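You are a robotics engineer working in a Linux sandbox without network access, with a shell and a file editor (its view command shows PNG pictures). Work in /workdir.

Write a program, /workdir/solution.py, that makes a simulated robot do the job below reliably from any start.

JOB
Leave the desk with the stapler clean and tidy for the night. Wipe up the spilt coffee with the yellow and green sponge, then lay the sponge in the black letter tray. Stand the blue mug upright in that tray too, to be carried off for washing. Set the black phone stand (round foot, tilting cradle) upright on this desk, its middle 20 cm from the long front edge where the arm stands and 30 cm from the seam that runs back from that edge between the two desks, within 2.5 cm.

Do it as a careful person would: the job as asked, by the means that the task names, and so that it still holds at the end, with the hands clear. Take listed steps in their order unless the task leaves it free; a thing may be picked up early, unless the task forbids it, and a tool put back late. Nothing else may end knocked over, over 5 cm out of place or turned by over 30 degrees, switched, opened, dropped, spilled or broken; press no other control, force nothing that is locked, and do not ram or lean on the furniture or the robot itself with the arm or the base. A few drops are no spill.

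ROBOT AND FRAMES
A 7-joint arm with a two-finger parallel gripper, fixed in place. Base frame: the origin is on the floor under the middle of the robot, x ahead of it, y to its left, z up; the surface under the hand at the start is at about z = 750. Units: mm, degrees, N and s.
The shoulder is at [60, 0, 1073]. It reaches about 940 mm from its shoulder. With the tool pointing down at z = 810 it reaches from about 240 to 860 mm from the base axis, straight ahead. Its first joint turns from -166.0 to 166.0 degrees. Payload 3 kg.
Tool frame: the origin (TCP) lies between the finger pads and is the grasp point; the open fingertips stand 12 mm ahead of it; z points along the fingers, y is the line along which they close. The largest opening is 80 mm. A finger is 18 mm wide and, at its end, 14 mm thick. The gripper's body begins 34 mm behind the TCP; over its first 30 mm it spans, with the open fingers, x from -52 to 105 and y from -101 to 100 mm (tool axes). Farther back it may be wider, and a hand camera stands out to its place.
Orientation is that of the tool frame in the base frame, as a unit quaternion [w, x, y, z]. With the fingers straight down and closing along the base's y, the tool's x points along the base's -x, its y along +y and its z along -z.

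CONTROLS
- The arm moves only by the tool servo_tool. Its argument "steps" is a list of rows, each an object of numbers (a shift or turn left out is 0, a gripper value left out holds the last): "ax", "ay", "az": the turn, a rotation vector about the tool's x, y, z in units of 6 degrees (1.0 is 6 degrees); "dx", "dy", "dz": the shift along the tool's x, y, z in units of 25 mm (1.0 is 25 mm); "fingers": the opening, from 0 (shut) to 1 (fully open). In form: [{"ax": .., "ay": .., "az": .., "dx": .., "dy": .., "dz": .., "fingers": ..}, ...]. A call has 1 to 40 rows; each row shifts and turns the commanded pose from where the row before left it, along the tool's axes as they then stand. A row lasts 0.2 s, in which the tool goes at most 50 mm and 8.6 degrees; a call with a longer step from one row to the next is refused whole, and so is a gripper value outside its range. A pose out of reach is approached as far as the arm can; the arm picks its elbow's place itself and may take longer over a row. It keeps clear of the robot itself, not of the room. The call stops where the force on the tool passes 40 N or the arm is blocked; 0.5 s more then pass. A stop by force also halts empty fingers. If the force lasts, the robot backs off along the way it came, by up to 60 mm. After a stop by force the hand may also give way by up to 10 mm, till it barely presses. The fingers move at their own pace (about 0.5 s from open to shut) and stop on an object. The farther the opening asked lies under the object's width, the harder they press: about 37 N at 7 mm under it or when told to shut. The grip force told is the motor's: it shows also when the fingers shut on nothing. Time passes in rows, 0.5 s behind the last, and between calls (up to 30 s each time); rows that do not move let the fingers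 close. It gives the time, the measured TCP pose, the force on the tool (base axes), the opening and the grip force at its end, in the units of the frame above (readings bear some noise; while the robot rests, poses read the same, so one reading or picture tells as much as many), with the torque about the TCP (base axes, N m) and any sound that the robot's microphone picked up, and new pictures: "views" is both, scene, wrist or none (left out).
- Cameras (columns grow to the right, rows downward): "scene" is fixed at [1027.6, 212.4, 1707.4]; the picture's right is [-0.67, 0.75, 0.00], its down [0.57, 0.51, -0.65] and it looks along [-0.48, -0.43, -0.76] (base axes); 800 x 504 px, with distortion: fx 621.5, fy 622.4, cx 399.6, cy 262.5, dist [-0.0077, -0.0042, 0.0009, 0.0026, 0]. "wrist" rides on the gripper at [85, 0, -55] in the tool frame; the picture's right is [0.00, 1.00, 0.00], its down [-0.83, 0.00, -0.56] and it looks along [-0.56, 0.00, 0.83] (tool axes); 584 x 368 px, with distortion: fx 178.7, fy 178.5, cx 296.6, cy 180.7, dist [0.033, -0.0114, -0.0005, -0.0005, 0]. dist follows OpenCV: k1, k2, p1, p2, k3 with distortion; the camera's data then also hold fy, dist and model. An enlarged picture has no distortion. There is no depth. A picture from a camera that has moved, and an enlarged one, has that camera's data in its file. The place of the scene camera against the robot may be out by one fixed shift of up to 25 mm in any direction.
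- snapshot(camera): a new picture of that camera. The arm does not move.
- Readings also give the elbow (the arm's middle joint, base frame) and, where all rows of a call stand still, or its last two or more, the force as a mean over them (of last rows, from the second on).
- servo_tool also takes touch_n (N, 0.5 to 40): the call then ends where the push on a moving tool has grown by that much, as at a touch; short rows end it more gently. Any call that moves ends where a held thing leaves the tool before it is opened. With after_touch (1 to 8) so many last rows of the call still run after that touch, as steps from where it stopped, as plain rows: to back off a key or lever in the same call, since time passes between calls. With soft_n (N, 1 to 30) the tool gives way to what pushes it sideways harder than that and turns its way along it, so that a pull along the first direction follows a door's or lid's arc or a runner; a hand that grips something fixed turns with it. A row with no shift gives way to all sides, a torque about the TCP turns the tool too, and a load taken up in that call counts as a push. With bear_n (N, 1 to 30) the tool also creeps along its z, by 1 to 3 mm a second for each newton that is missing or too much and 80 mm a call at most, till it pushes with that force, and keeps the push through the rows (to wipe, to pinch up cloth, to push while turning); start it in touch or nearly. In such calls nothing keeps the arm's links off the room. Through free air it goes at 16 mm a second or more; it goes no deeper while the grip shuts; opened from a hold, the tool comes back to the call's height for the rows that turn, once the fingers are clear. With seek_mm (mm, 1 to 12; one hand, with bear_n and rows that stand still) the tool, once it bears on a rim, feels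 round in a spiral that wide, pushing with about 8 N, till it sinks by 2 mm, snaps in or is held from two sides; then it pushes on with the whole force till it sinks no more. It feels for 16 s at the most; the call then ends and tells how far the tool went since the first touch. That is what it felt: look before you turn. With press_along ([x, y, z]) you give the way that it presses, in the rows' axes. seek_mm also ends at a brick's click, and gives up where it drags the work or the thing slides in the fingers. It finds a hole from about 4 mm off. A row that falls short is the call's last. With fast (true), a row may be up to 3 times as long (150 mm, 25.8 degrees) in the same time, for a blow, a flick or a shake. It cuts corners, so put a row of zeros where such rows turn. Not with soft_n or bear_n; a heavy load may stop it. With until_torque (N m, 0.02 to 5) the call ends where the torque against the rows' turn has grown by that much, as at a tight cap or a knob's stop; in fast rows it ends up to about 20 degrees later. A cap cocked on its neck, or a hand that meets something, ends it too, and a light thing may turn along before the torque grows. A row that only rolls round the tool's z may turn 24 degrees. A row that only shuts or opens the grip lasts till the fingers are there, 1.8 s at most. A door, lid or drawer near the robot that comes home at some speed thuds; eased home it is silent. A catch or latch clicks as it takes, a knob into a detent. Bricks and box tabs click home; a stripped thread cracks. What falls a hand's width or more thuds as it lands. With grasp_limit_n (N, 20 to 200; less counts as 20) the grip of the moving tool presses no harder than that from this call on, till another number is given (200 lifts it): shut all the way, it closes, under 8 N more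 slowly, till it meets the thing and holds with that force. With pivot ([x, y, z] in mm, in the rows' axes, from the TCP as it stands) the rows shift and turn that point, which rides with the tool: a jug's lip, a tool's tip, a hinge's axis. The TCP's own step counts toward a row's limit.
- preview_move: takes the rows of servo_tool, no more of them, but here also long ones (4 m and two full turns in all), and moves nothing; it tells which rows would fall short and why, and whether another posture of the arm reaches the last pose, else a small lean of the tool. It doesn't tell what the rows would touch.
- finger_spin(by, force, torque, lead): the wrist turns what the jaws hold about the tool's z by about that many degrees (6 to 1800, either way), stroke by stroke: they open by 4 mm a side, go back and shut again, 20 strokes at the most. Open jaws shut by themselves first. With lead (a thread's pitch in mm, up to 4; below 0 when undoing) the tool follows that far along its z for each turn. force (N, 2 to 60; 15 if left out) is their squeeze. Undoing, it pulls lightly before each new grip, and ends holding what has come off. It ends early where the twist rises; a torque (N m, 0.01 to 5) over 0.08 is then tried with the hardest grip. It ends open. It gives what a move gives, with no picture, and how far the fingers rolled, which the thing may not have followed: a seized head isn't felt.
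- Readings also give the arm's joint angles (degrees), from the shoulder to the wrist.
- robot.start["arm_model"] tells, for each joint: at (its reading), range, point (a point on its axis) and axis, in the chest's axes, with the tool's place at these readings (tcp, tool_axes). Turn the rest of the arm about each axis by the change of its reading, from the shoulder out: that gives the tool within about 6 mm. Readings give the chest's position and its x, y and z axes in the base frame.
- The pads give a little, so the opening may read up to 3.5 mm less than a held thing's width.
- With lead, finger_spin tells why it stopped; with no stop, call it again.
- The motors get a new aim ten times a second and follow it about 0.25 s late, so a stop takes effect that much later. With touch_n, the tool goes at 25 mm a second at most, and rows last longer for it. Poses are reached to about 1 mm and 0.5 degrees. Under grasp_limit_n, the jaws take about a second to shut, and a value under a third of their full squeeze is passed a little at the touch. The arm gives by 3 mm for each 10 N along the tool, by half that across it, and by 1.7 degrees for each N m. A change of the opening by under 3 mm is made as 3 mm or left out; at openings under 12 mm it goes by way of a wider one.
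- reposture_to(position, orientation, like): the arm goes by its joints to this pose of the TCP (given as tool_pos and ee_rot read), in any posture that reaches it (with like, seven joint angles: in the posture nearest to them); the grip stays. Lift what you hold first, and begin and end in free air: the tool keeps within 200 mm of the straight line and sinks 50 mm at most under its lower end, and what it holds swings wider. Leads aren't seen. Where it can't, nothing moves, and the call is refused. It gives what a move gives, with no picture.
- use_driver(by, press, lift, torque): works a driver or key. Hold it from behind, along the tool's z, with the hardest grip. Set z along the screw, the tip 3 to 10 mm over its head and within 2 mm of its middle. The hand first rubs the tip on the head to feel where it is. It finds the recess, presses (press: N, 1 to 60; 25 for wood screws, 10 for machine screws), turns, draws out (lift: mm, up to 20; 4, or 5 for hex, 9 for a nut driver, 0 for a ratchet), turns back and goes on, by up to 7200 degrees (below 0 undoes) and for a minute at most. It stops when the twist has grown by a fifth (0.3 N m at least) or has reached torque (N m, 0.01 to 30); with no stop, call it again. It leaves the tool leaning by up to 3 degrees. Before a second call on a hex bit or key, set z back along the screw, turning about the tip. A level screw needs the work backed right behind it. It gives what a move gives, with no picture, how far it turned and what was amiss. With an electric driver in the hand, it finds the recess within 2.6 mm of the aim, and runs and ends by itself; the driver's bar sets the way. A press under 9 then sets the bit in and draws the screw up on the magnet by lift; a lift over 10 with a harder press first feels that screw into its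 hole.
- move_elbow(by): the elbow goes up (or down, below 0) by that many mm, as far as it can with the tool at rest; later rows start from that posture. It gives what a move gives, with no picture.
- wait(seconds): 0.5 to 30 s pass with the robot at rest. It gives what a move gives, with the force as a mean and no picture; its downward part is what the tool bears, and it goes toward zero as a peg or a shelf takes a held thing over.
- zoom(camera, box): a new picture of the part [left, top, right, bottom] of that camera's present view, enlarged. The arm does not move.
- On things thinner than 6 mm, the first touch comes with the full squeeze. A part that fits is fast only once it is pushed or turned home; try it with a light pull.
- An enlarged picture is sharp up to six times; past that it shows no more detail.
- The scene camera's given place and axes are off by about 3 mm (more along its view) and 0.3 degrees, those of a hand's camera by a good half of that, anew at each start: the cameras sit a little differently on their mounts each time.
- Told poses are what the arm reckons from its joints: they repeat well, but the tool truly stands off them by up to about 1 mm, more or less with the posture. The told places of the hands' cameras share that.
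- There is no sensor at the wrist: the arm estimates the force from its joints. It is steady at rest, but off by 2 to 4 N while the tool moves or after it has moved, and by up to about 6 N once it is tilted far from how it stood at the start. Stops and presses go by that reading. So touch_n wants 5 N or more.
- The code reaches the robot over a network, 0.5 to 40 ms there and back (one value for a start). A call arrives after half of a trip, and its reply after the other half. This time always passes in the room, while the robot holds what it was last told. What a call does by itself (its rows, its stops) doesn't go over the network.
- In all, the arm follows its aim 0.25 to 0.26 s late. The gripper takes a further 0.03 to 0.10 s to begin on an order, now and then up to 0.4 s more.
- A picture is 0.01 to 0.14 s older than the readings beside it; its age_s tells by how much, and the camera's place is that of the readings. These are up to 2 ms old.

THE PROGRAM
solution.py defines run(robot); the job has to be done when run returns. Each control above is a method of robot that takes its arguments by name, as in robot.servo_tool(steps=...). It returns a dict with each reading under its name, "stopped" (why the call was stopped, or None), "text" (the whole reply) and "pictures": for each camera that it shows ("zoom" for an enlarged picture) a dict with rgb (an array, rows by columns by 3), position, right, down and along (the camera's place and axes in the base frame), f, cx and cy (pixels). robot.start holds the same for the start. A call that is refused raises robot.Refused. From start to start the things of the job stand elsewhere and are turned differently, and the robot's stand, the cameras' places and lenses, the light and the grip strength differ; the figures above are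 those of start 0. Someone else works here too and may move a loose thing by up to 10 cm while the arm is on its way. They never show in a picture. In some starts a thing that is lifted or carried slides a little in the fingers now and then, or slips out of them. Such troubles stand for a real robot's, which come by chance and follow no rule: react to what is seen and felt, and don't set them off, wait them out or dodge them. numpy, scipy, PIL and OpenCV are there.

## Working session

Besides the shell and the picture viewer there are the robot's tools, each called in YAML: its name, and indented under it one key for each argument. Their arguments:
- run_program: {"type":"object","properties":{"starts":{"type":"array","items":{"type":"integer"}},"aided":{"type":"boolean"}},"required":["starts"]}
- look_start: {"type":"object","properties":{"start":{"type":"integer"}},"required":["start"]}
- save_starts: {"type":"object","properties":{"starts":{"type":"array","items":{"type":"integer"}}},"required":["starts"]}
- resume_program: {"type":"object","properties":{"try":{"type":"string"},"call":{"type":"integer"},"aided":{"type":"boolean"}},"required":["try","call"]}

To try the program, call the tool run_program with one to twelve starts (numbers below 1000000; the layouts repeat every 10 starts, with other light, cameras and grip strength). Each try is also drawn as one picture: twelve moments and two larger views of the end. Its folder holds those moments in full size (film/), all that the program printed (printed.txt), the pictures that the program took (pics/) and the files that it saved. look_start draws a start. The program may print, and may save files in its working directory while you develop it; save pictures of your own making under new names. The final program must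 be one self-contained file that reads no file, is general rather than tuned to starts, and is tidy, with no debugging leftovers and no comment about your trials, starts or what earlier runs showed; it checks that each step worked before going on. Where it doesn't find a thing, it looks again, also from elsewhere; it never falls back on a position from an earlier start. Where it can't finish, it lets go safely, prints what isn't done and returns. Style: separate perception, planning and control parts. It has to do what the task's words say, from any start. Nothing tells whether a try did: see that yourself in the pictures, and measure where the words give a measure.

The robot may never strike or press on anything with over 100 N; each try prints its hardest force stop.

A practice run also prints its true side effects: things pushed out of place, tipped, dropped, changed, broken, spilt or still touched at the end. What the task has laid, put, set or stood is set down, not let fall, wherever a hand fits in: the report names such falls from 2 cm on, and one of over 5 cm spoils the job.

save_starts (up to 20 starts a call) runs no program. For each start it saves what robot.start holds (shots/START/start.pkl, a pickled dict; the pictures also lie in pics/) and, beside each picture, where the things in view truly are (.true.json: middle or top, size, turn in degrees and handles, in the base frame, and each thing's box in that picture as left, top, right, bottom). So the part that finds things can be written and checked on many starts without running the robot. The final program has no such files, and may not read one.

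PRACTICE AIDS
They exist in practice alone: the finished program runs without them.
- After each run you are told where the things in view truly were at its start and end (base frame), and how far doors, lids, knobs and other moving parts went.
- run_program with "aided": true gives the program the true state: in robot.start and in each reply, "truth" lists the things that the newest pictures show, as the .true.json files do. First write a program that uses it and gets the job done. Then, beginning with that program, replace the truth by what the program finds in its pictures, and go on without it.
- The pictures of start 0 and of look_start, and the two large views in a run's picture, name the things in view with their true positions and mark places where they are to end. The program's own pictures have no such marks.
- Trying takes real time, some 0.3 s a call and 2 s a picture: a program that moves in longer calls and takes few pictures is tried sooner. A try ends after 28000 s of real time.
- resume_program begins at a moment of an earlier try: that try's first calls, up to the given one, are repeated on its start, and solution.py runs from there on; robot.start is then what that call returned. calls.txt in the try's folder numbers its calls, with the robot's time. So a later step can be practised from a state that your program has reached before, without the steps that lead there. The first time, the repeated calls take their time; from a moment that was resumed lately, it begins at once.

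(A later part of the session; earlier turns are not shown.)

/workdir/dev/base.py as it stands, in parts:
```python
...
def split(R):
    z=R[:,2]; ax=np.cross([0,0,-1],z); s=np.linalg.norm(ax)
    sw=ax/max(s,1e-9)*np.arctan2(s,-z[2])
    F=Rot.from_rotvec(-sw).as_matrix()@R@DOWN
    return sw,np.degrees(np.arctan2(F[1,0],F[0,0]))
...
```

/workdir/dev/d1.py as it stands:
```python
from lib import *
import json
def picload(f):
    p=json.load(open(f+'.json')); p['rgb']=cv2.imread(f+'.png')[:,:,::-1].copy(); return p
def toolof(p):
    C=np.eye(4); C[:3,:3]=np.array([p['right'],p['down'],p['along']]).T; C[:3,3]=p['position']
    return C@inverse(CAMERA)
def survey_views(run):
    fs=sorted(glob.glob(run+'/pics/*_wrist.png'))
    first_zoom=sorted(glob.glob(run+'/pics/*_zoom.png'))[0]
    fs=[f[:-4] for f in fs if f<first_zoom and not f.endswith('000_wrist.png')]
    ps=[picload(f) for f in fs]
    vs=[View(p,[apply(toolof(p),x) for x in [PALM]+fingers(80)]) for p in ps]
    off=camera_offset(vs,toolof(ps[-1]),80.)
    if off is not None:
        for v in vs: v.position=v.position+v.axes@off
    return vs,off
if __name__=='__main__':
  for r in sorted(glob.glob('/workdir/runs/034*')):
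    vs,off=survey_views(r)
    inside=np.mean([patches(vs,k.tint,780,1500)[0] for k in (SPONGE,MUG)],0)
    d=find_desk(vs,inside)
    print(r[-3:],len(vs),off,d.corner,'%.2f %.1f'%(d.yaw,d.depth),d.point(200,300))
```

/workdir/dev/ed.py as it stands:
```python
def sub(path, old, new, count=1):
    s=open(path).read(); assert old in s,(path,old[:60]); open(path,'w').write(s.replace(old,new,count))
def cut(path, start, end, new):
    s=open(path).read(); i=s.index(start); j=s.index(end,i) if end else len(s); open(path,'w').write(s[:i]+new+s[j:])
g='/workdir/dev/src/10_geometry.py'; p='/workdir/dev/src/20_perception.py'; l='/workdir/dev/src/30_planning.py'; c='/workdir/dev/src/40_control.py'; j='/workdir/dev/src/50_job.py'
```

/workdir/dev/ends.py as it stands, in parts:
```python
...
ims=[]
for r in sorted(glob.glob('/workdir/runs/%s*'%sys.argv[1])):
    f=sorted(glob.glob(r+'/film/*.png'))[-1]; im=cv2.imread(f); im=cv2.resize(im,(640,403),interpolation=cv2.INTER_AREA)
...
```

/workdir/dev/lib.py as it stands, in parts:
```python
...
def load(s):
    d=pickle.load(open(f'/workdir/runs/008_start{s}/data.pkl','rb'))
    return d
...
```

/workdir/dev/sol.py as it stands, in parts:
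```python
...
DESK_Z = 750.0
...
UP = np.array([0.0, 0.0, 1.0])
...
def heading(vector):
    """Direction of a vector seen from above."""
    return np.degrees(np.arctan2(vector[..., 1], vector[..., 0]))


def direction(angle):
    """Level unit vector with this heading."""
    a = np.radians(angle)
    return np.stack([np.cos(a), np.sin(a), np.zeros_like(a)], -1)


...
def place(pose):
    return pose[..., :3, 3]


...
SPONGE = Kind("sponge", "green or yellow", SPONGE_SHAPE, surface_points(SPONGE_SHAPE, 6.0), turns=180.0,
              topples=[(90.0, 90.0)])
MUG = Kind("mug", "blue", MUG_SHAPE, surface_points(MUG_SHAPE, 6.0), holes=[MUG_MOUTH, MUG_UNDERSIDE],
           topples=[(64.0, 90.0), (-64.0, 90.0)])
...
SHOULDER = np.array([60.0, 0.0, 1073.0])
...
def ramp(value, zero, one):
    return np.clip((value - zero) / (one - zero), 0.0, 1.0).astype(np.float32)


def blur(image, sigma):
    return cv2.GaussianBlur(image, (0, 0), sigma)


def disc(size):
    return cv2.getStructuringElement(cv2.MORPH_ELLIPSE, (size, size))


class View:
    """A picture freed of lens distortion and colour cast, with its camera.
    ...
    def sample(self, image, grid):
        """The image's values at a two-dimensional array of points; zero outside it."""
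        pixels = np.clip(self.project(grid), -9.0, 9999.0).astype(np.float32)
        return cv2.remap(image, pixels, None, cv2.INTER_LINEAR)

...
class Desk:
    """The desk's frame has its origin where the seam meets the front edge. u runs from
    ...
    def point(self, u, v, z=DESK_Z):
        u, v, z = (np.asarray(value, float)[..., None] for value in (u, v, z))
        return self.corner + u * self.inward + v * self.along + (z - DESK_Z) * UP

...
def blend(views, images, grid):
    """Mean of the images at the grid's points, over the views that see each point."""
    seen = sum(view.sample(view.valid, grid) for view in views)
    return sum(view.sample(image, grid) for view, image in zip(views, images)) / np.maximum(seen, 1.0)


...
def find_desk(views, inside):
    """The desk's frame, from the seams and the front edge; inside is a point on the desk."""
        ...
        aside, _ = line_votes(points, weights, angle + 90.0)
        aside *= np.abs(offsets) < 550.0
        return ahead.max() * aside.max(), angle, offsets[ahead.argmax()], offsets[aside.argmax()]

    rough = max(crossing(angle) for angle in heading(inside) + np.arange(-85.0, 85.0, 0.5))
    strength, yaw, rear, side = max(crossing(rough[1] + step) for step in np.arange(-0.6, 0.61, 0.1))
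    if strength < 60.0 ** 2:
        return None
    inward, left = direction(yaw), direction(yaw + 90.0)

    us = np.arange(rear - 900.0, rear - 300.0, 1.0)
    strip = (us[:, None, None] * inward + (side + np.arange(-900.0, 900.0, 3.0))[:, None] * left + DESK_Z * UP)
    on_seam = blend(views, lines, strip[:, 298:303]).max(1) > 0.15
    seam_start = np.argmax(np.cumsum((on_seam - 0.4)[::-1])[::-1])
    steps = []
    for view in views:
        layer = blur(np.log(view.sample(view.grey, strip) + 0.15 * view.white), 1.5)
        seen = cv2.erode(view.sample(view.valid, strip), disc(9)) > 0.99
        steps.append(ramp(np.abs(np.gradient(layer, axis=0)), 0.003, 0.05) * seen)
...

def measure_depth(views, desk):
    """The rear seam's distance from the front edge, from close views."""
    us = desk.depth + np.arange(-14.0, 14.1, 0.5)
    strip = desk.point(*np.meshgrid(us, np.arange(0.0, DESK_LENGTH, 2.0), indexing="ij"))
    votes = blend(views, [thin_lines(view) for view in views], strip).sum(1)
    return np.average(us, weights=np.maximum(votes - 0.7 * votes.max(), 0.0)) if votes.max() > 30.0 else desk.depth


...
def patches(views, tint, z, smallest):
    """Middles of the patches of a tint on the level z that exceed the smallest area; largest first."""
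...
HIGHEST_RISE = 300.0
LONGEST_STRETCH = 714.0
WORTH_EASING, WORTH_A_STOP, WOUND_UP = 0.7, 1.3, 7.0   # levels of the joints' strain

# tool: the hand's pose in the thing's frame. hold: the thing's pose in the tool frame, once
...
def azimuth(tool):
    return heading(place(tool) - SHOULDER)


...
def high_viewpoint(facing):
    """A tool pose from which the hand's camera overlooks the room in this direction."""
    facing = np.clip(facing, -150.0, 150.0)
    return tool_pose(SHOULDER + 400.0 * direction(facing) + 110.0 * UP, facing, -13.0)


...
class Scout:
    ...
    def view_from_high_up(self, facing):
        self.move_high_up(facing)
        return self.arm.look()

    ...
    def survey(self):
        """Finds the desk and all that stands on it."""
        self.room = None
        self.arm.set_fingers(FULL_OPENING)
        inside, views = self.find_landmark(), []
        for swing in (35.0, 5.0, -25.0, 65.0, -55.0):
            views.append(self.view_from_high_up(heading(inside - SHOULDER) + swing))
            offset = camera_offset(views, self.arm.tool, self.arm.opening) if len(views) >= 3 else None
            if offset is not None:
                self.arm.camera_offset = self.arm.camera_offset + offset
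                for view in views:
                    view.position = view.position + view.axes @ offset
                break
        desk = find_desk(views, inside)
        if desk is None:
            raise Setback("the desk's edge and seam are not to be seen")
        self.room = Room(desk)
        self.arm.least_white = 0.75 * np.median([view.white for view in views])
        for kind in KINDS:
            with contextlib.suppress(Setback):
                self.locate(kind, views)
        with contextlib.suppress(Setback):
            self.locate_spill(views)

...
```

View /workdir/dev/t.png

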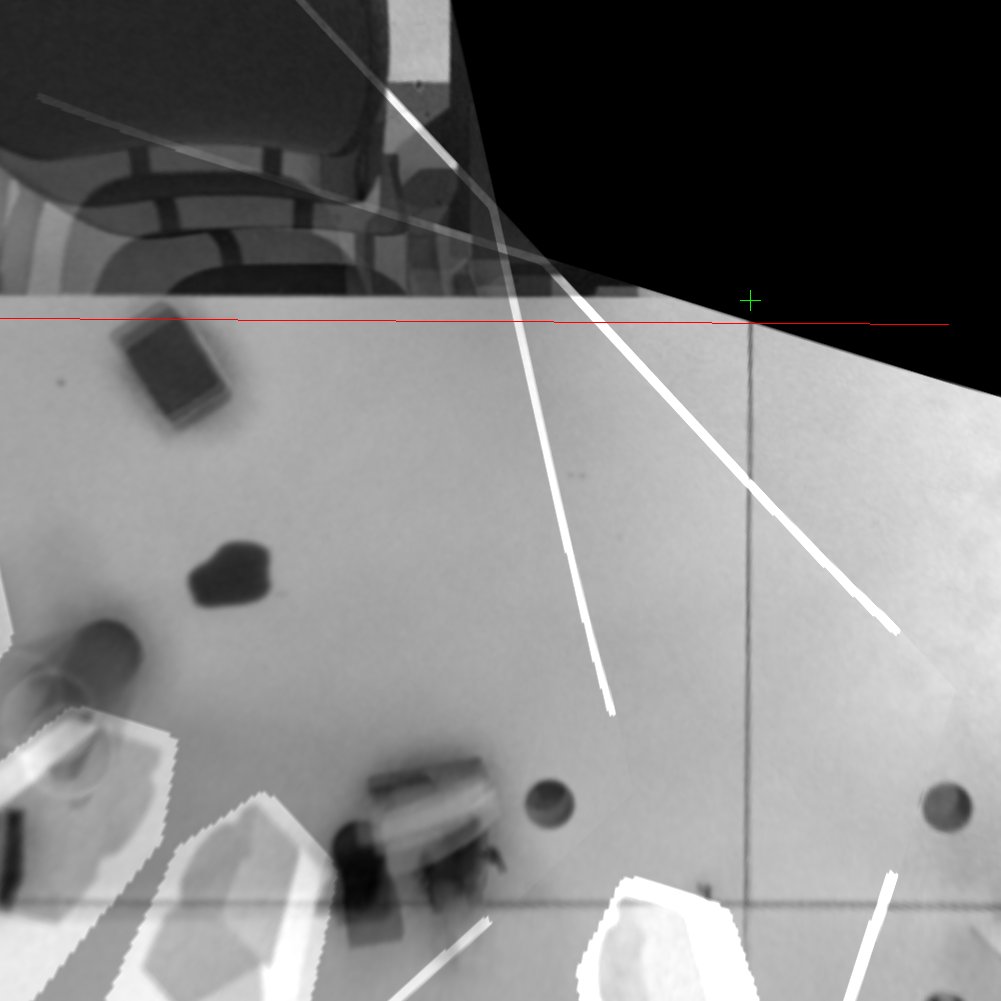

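```bash
cd /workdir/dev && python3 - <<'E'
from ed import *
cut(p,'    us = np.arange(rear - 900.0, rear - 300.0, 1.0)','def measure_depth','''    front = find_front_edge(views, lines, side * left + DESK_Z * UP, yaw, rear)
    if front is None:
        return None
    along = left * np.sign(inside @ left - side)
    return Desk(front * inward + side * left + DESK_Z * UP, inward, along, rear - front)


def find_front_edge(views, lines, on_seam, yaw, rear):
    """How far along the seam from a point on it the front edge lies, or None. It is the longest
    step in brightness across the seam's end, which may lie anywhere in a stretch that no view shows."""
    us = np.arange(rear - 900.0, rear - 300.0, 1.0)
    seam = on_seam + us[:, None, None] * direction(yaw)
    band, strip = (seam + np.arange(-half, half + 1.0, 3.0)[:, None] * direction(yaw + 90.0) for half in (6.0, 900.0))
    shown = blend(views, [view.valid for view in views], band).min(1) > 0.99
    run = np.cumsum((shown * ((blend(views, lines, band).max(1) > 0.15) - 0.5))[::-1])[::-1]
    steps = []
    for view in views:
        layer = blur(np.log(view.sample(view.grey, strip) + 0.15 * view.white), 1.5)
        seen = cv2.erode(view.sample(view.valid, strip), disc(9)) > 0.99
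        steps.append(ramp(np.abs(np.gradient(layer, axis=0)), 0.003, 0.05) * seen)
    edge = np.mean(steps, 0).sum(1)
    peak = np.argmax(edge * (run > run.max() - 12.0))
    if edge[peak] < 10.0 or edge[peak] < edge[np.abs(us - us[peak]) < 8.0].max():
        return None
    return np.average(us, weights=np.maximum(edge - 0.7 * edge[peak], 0.0) * (np.abs(us - us[peak]) < 8.0))


''')
sub(p,"    inward, left = direction(yaw), direction(yaw + 90.0)\n\n","    inward, left = direction(yaw), direction(yaw + 90.0)\n")
E
cat > d3.py <<'E'
from d1 import *
import sol
GO=np.array([(400,-150),(500,-100),(450,-100),(150,500),(150,450),(250,450),(200,450)],float)
ref={0:2-1,1:3,2:2,3:4,4:0,5:5,6:3,7:6,8:0,9:0}
for pre in sys.argv[1:]:
  for r in sorted(glob.glob('/workdir/runs/%s*'%pre)):
    try: vs,off=survey_views(r)
    except Exception as e: print(r,e); continue
    s=int(r.split('start')[-1])
    sc=View(picload(r+'/pics/000_scene'))
    inside=np.mean([p for k in (SPONGE,MUG) for p in patches([sc]+vs,k.tint,780,1500)[:1]],0)
    d=find_desk(vs,inside)
    if d is None: print(r[-12:],'NONE'); continue
    e=d.point(200,300)[:2]-GO[ref[s%10]]
    print(r[-12:],len(vs),'yaw %.2f depth %.1f du %.1f dv %.1f'%(d.yaw,d.depth,e@d.inward[:2],e@d.along[:2]),flush=True)
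E
(python3 d3.py 034 033 > o1.txt &  python3 d3.py 029 024 > o2.txt; wait); cat o1.txt o2.txt; ls /workdir/runs | cut -c1-3 | uniq -c
```

```text
034_start180 3 yaw -0.04 depth 612.2 du -2.3 dv 0.4
034_start181 3 yaw 89.94 depth 614.9 du -1.1 dv 0.5
034_start182 3 yaw -0.13 depth 611.9 du -2.1 dv 1.0
034_start183 3 yaw 89.99 depth 611.8 du -1.8 dv 0.0
034_start184 3 yaw -0.11 depth 610.4 du -2.7 dv 0.8
034_start185 3 yaw 90.02 depth 609.6 du -3.5 dv -0.2
034_start186 3 yaw 90.02 depth 609.9 du -1.8 dv 1.8
034_start187 3 yaw 90.15 depth 609.5 du -3.0 dv 0.8
034_start188 3 yaw 0.18 depth 608.1 du -3.6 dv -1.3
034_start189 3 yaw -0.29 depth 606.6 du -3.4 dv 2.0
033_start170 3 yaw -0.28 depth 611.8 du -2.2 dv -1.6
033_start171 3 yaw 89.97 depth 608.7 du -2.8 dv 2.3
033_start172 3 yaw -0.04 depth 611.2 du -3.3 dv 0.3
033_start173 3 yaw 90.13 depth 611.5 du -1.1 dv -1.0
033_start174 3 yaw 0.02 depth 612.8 du -2.7 dv -2.2
033_start175 3 yaw 90.04 depth 608.8 du -4.6 dv 1.7
033_start176 3 yaw 90.12 depth 610.6 du -2.3 dv 1.0
033_start177 3 yaw 89.77 depth 609.4 du -2.2 dv -2.2
033_start178 3 yaw -0.10 depth 610.8 du -1.0 dv -1.3
033_start179 3 yaw -0.03 depth 611.8 du -1.9 dv 0.2
029_start150 3 yaw -0.08 depth 607.7 du -3.9 dv 2.7
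029_start151 3 yaw 90.22 depth 608.1 du -3.5 dv 4.1
029_start152 3 yaw -0.03 depth 611.4 du -3.5 dv 2.2
029_start153 3 yaw 89.91 depth 608.9 du -3.1 dv -1.3
029_start154 3 yaw -0.02 depth 610.6 du -2.7 dv 0.1
029_start155 3 yaw 89.86 depth 609.5 du -4.1 dv -0.9
029_start156 3 yaw 89.97 depth 608.4 du -2.4 dv 0.2
029_start157 3 yaw 89.81 depth 610.4 du -3.1 dv -0.5
029_start158 3 yaw -0.19 depth 610.7 du -3.2 dv -0.7
029_start159 3 yaw 0.26 depth 610.0 du -3.3 dv -1.8
024_start140 3 yaw 0.06 depth 611.4 du -1.3 dv -2.5
024_start141 3 yaw 89.99 depth 610.3 du -2.4 dv 0.1
024_start143 3 yaw 90.04 depth 612.0 du -1.9 dv 1.7
024_start144 3 yaw -0.21 depth 609.7 du -4.2 dv -4.6
024_start146 3 yaw 89.79 depth 608.1 du -2.6 dv 1.9
024_start148 3 yaw 0.04 depth 609.4 du -3.3 dv 1.7
      1 002
      1 003
      1 004
      1 005
      1 006
      1 007
     10 008
      1 011
      1 012
      1 013
      9 014
      1 015
      1 016
      2 017
     10 018
      1 019
      5 020
      8 021
      8 022
     10 023
      6 024
      1 025
      1 026
      1 027
      1 028
     10 029
      6 030
      4 031
      4 032
     10 033
     10 034
```

```bash
cd /workdir/dev && python3 - <<'E'
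from ed import *
sub(j,'''        desk = find_desk(views, inside)
        if desk is None:
''','''        desk = find_desk(views, inside)
        if desk is not None:
            views.append(self.view_from_high_up(heading(desk.corner - SHOULDER)))
            desk = find_desk(views, inside)
        if desk is None:
''')
sub(j,'''"""Finds the desk and all that stands on it."""''','''"""Finds the desk, with a second look at the corner that it is measured from, and all that stands on it."""''')
E
python3 - <<'E'
import cv2,numpy as np
ims=[cv2.imread('/workdir/runs/034_start%d/pics/000_scene.png'%i) for i in (181,185,187,184)]
cv2.imwrite('/workdir/dev/t.png',np.vstack([np.hstack(ims[:2]),np.hstack(ims[2:])]))
E
cat /workdir/runs/034_start181/calls.txt | head -3; python3 -c "
import json,glob
for i in (181,185):
    for f in sorted(glob.glob('/workdir/runs/034_start%d/pics/*wrist.json'%i))[:4]: print(i,json.load(open(f))['position'])"
```

```text
1 0.7 s servo_tool
2 0.8 s snapshot
3 1.9 s servo_tool
181 [303.8, 94.1, 1128.9]
181 [34.4, 328.7, 1256.0]
181 [202.0, 296.0, 1256.4]
181 [331.2, 186.0, 1256.1]
185 [-83.9, 411.5, 1058.3]
185 [82.1, 327.1, 1256.1]
185 [242.8, 271.2, 1256.2]
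185 [354.8, 145.5, 1256.0]
```

View /workdir/dev/t.png

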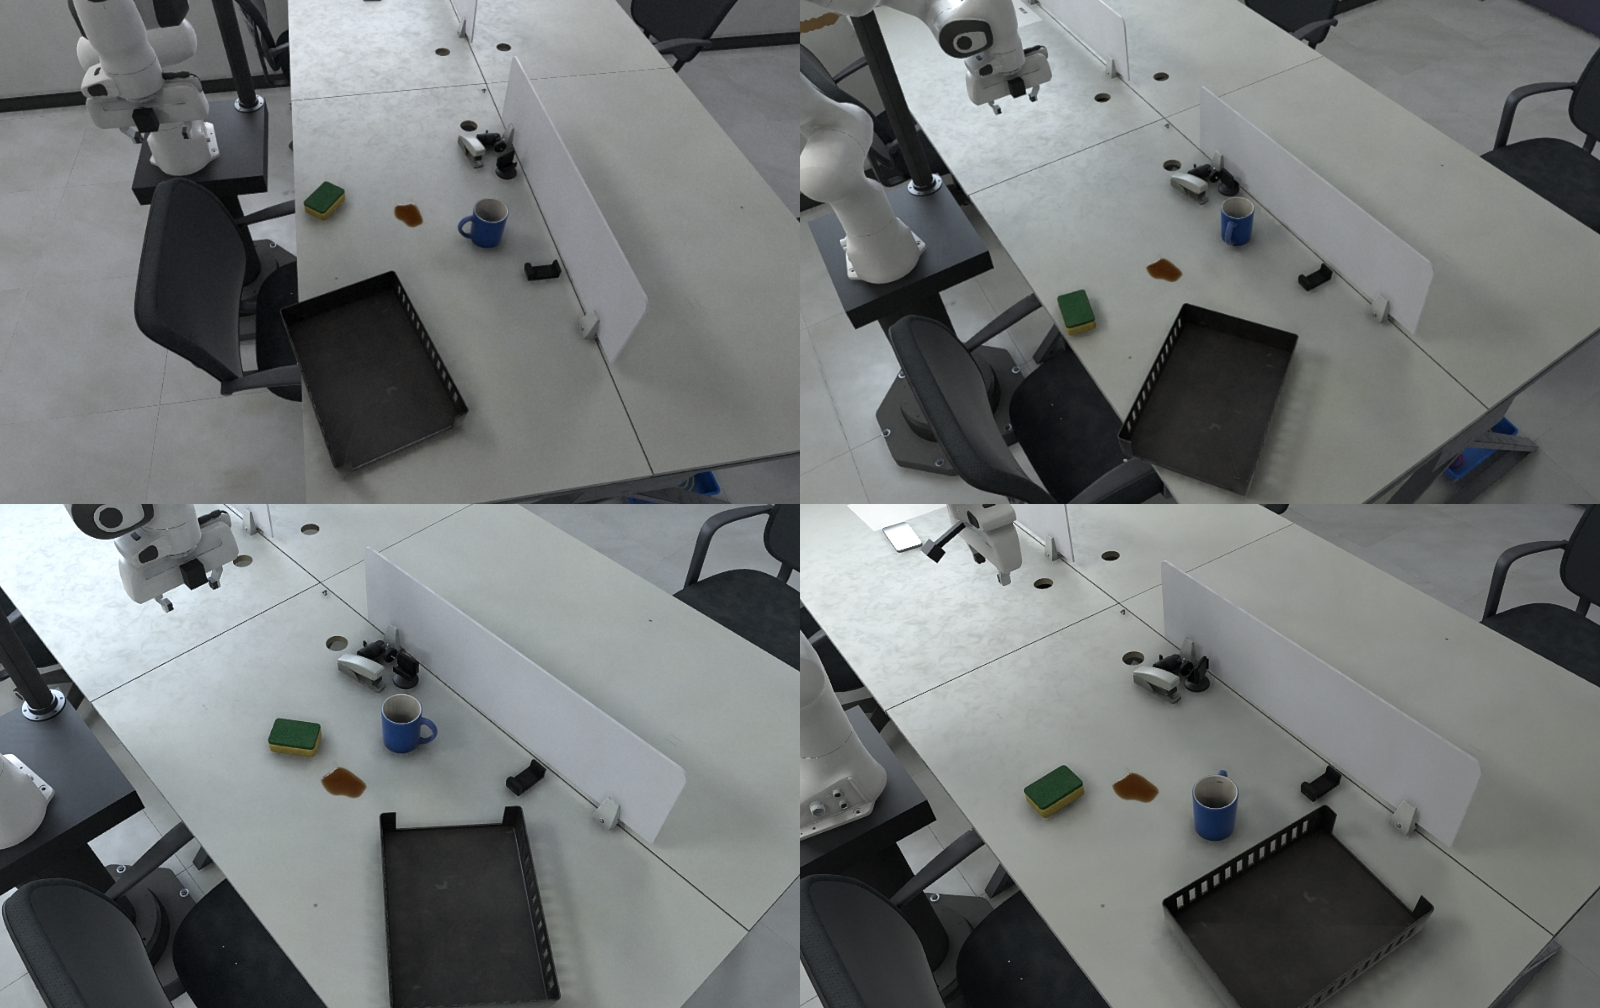

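```bash
cd /workdir/dev && cat > d4.py <<'E'
from d1 import *
A=[];b=[]
for s,px in ((181,(249,104)),(185,(925-800,186)),(187,(44,706-504))):
    v=View(picload('/workdir/runs/034_start%d/pics/000_scene'%s))
    d=v.axes@np.r_[(np.array(px)-v.centre)/v.focal,1]; d/=np.linalg.norm(d)
    P=np.eye(3)-np.outer(d,d); A.append(P); b.append(P@v.position); print(s,v.position,[ (v.position+d*(z-v.position[2])/d[2])[:2] for z in (700,740)])
print(np.linalg.lstsq(np.vstack(A),np.concatenate(b),rcond=None)[0])
import json
for s in range(180,190):
    p=picload('/workdir/runs/034_start%d/pics/000_wrist'%s); T=toolof(p); print(s,place(T),'az %.0f'%azimuth(T), picload('/workdir/runs/034_start%d/pics/000_scene'%s)['position'])
E
python3 d4.py; grep -n -i "mast\|pole" src/*.py; python3 - <<'E'
import json,glob
f=sorted(glob.glob('/workdir/shots/*/*.true.json')+glob.glob('/workdir/shots/*/*/*.true.json')+glob.glob('/workdir/pics/*.true.json'))
names=set()
for x in f:
    d=json.load(open(x)); d=d if isinstance(d,list) else d.get('things',d)
    names|={t['name'] for t in d}
print(len(f),names)
E
```

```text
181 [1241.7  417.8 1721.5] [array([-238.93,  148.24]), array([-180.95,  158.79])]
185 [1440.2  -31.6 1962.4] [array([-223.01,  181.74]), array([-170.31,  174.98])]
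187 [1058.1  113.1 1832.1] [array([-223.92,  160.78]), array([-178.62,  159.09])]
[-142.51  164.88  766.39]
180 [ 402.46 -159.29 1066.24] az -25 [857.8, -989.5, 1810.6]
181 [ 388.89   94.26 1074.05] az 16 [1241.7, 417.8, 1721.5]
182 [ 531.89   71.38 1058.08] az 9 [902.9, -924.6, 1808.5]
183 [ 325.3   454.78 1075.62] az 60 [1354.9, 613.5, 1563.6]
184 [ 444.63  -13.36 1075.56] az -2 [42.4, -1088.8, 1755.6]
185 [   1.11  411.71 1003.33] az 98 [1440.2, -31.6, 1962.4]
186 [212.83 480.2  995.26] az 72 [894.2, -182.3, 1681.3]
187 [ 107.12  458.43 1058.62] az 84 [1058.1, 113.1, 1832.1]
188 [ 445.16 -188.49 1019.62] az -26 [-179.4, -1197.5, 1497.9]
189 [ 287.03 -310.12 1020.43] az -54 [785.5, 367.3, 1590.8]
120 {'letter tray', 'camera ball head', 'ball head thumb screw', 'stapler arm', 'ball head camera plate', 'staple magazine', 'phone stand cradle', 'front right desk', 'phone stand', 'mug', 'stapler', 'sponge', 'front right office chair backrest'}
```

```bash
cd /workdir/dev && python3 - <<'E'
import cv2,numpy as np,glob
fs=[sorted(glob.glob('/workdir/runs/034_start%d/pics/*_wrist.png'%i))[k] for i,k in ((181,1),(185,0),(185,1),(183,1),(186,1),(187,1))]
ims=[cv2.imread(f) for f in fs]
cv2.imwrite('/workdir/dev/t.png',np.vstack([np.hstack(ims[:3]),np.hstack(ims[3:])]))
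E
```

```text
(no output)
```

View /workdir/dev/t.png

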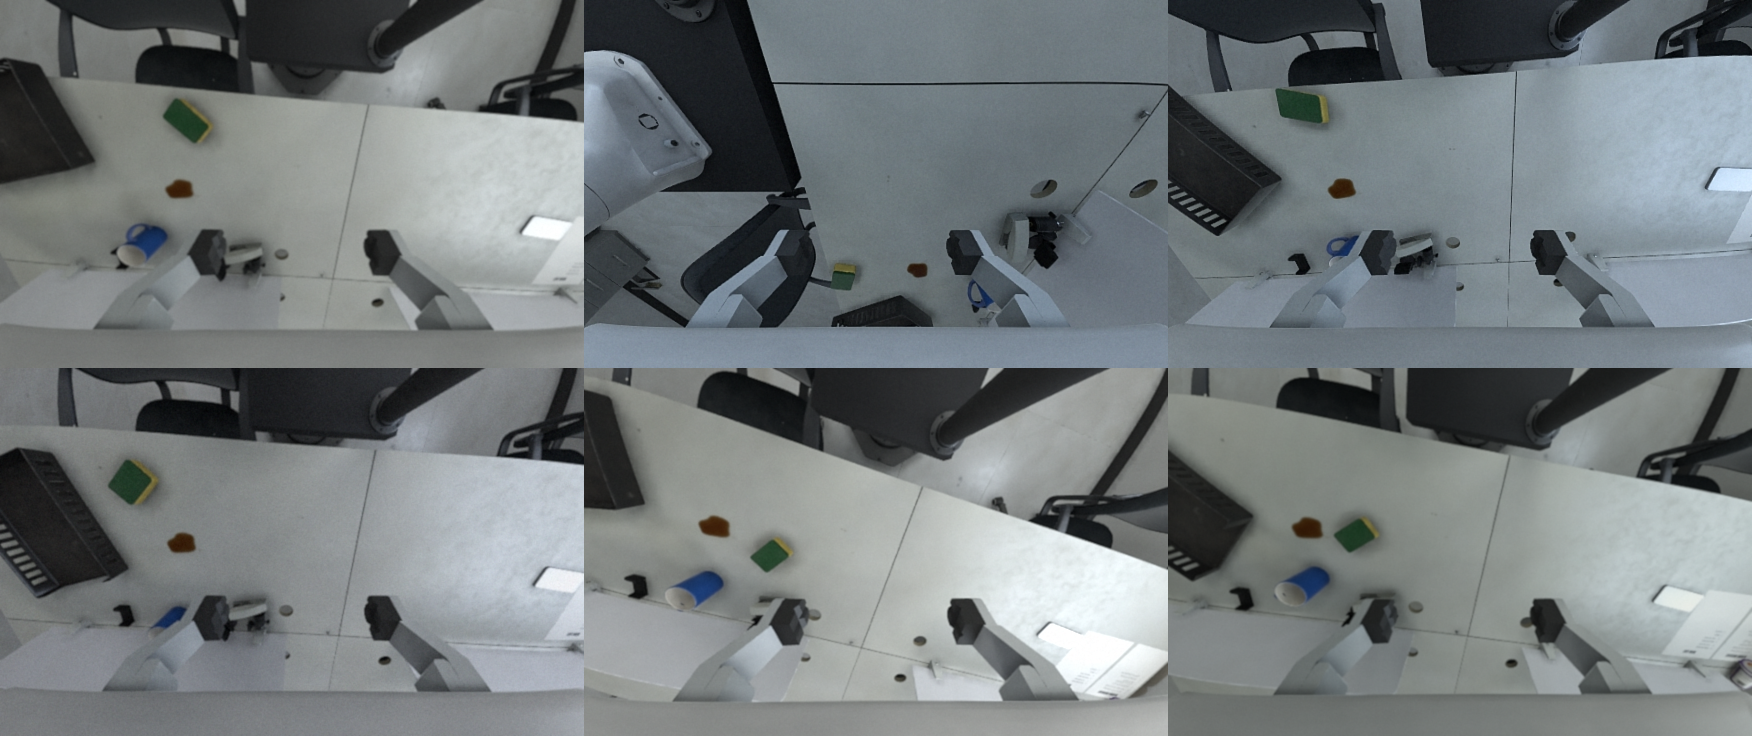

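```bash
cd /workdir/dev && python3 - <<'E'
from ed import *
sub(l,"    facing = np.clip(facing, -150.0, 150.0)\n","    facing = np.clip(facing, *FREE_SWING)\n")
sub(l,"LONGEST_STRETCH = 714.0\n","LONGEST_STRETCH = 714.0\nFREE_SWING = (-150.0, 110.0)   # farther to the left stands the mast on the robot's plate\n")
E
awk 'length>120{print FILENAME": "FNR}' src/*.py; sed -n '/^def find_desk/,/^def measure_depth/p' src/20_perception.py; ./build.sh; cat sm.sh lg.sh
```

```text
def find_desk(views, inside):
    """The desk's frame, from the seams and the front edge; inside is a point on the desk."""
    grid = level_grid((0.0, 0.0), 1200.0, 2.0)
    lines = [thin_lines(view) for view in views]
    weight = blend(views, lines, grid)
    points, weights = grid[weight > 0.1], weight[weight > 0.1]
    if len(points) < 200:
        return None

    def crossing(angle):
        """The rear seam lies beyond the things; the side seam is square to it."""
        ahead, offsets = line_votes(points, weights, angle)
        ahead *= offsets > inside @ direction(angle)
        aside, _ = line_votes(points, weights, angle + 90.0)
        aside *= np.abs(offsets) < 550.0
        return ahead.max() * aside.max(), angle, offsets[ahead.argmax()], offsets[aside.argmax()]

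    rough = max(crossing(angle) for angle in heading(inside) + np.arange(-85.0, 85.0, 0.5))
    strength, yaw, rear, side = max(crossing(rough[1] + step) for step in np.arange(-0.6, 0.61, 0.1))
    if strength < 60.0 ** 2:
        return None
    inward, left = direction(yaw), direction(yaw + 90.0)
    front = find_front_edge(views, lines, side * left + DESK_Z * UP, yaw, rear)
    if front is None:
        return None
    along = left * np.sign(inside @ left - side)
    return Desk(front * inward + side * left + DESK_Z * UP, inward, along, rear - front)


def find_front_edge(views, lines, on_seam, yaw, rear):
    """How far along the seam from a point on it the front edge lies, or None. It is the longest
    step in brightness across the seam's end, which may lie anywhere in a stretch that no view shows."""
    us = np.arange(rear - 900.0, rear - 300.0, 1.0)
    seam = on_seam + us[:, None, None] * direction(yaw)
    band, strip = (seam + np.arange(-half, half + 1.0, 3.0)[:, None] * direction(yaw + 90.0) for half in (6.0, 900.0))
    shown = blend(views, [view.valid for view in views], band).min(1) > 0.99
    run = np.cumsum((shown * ((blend(views, lines, band).max(1) > 0.15) - 0.5))[::-1])[::-1]
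    steps = []
    for view in views:
        layer = blur(np.log(view.sample(view.grey, strip) + 0.15 * view.white), 1.5)
        seen = cv2.erode(view.sample(view.valid, strip), disc(9)) > 0.99
        steps.append(ramp(np.abs(np.gradient(layer, axis=0)), 0.003, 0.05) * seen)
    edge = np.mean(steps, 0).sum(1)
    peak = np.argmax(edge * (run > run.max() - 12.0))
    if edge[peak] < 10.0 or edge[peak] < edge[np.abs(us - us[peak]) < 8.0].max():
        return None
    return np.average(us, weights=np.maximum(edge - 0.7 * edge[peak], 0.0) * (np.abs(us - us[peak]) < 8.0))


def measure_depth(views, desk):
1955 ../solution.py
#!/bin/bash
# sm.sh PREFIX : short summary of the logs of a batch
for r in /workdir/runs/$1*; do echo "== $(basename $r) $(grep -c REPOST $r/log.txt) rep; $(grep END $r/log.txt | sed 's/  */ /g'); coffee $(grep coffee_left $r/log.txt | awk '{print $(NF-2)"/"$(NF-1)}' | xargs)"; grep -E "${2:-SETBACK|Error|SLID|TEXT}" $r/log.txt | cut -c1-160 | sed 's/  */ /g'; done
#!/bin/bash
# lg.sh RUN FROM TO : log lines between calls
awk -v a=$2 -v b=$3 '{n=substr($0,2,3)+0; if(n>=a&&n<=b) print}' /workdir/runs/*$1/log.txt | cut -c1-${4:-175} | sed 's/  */ /g'
```

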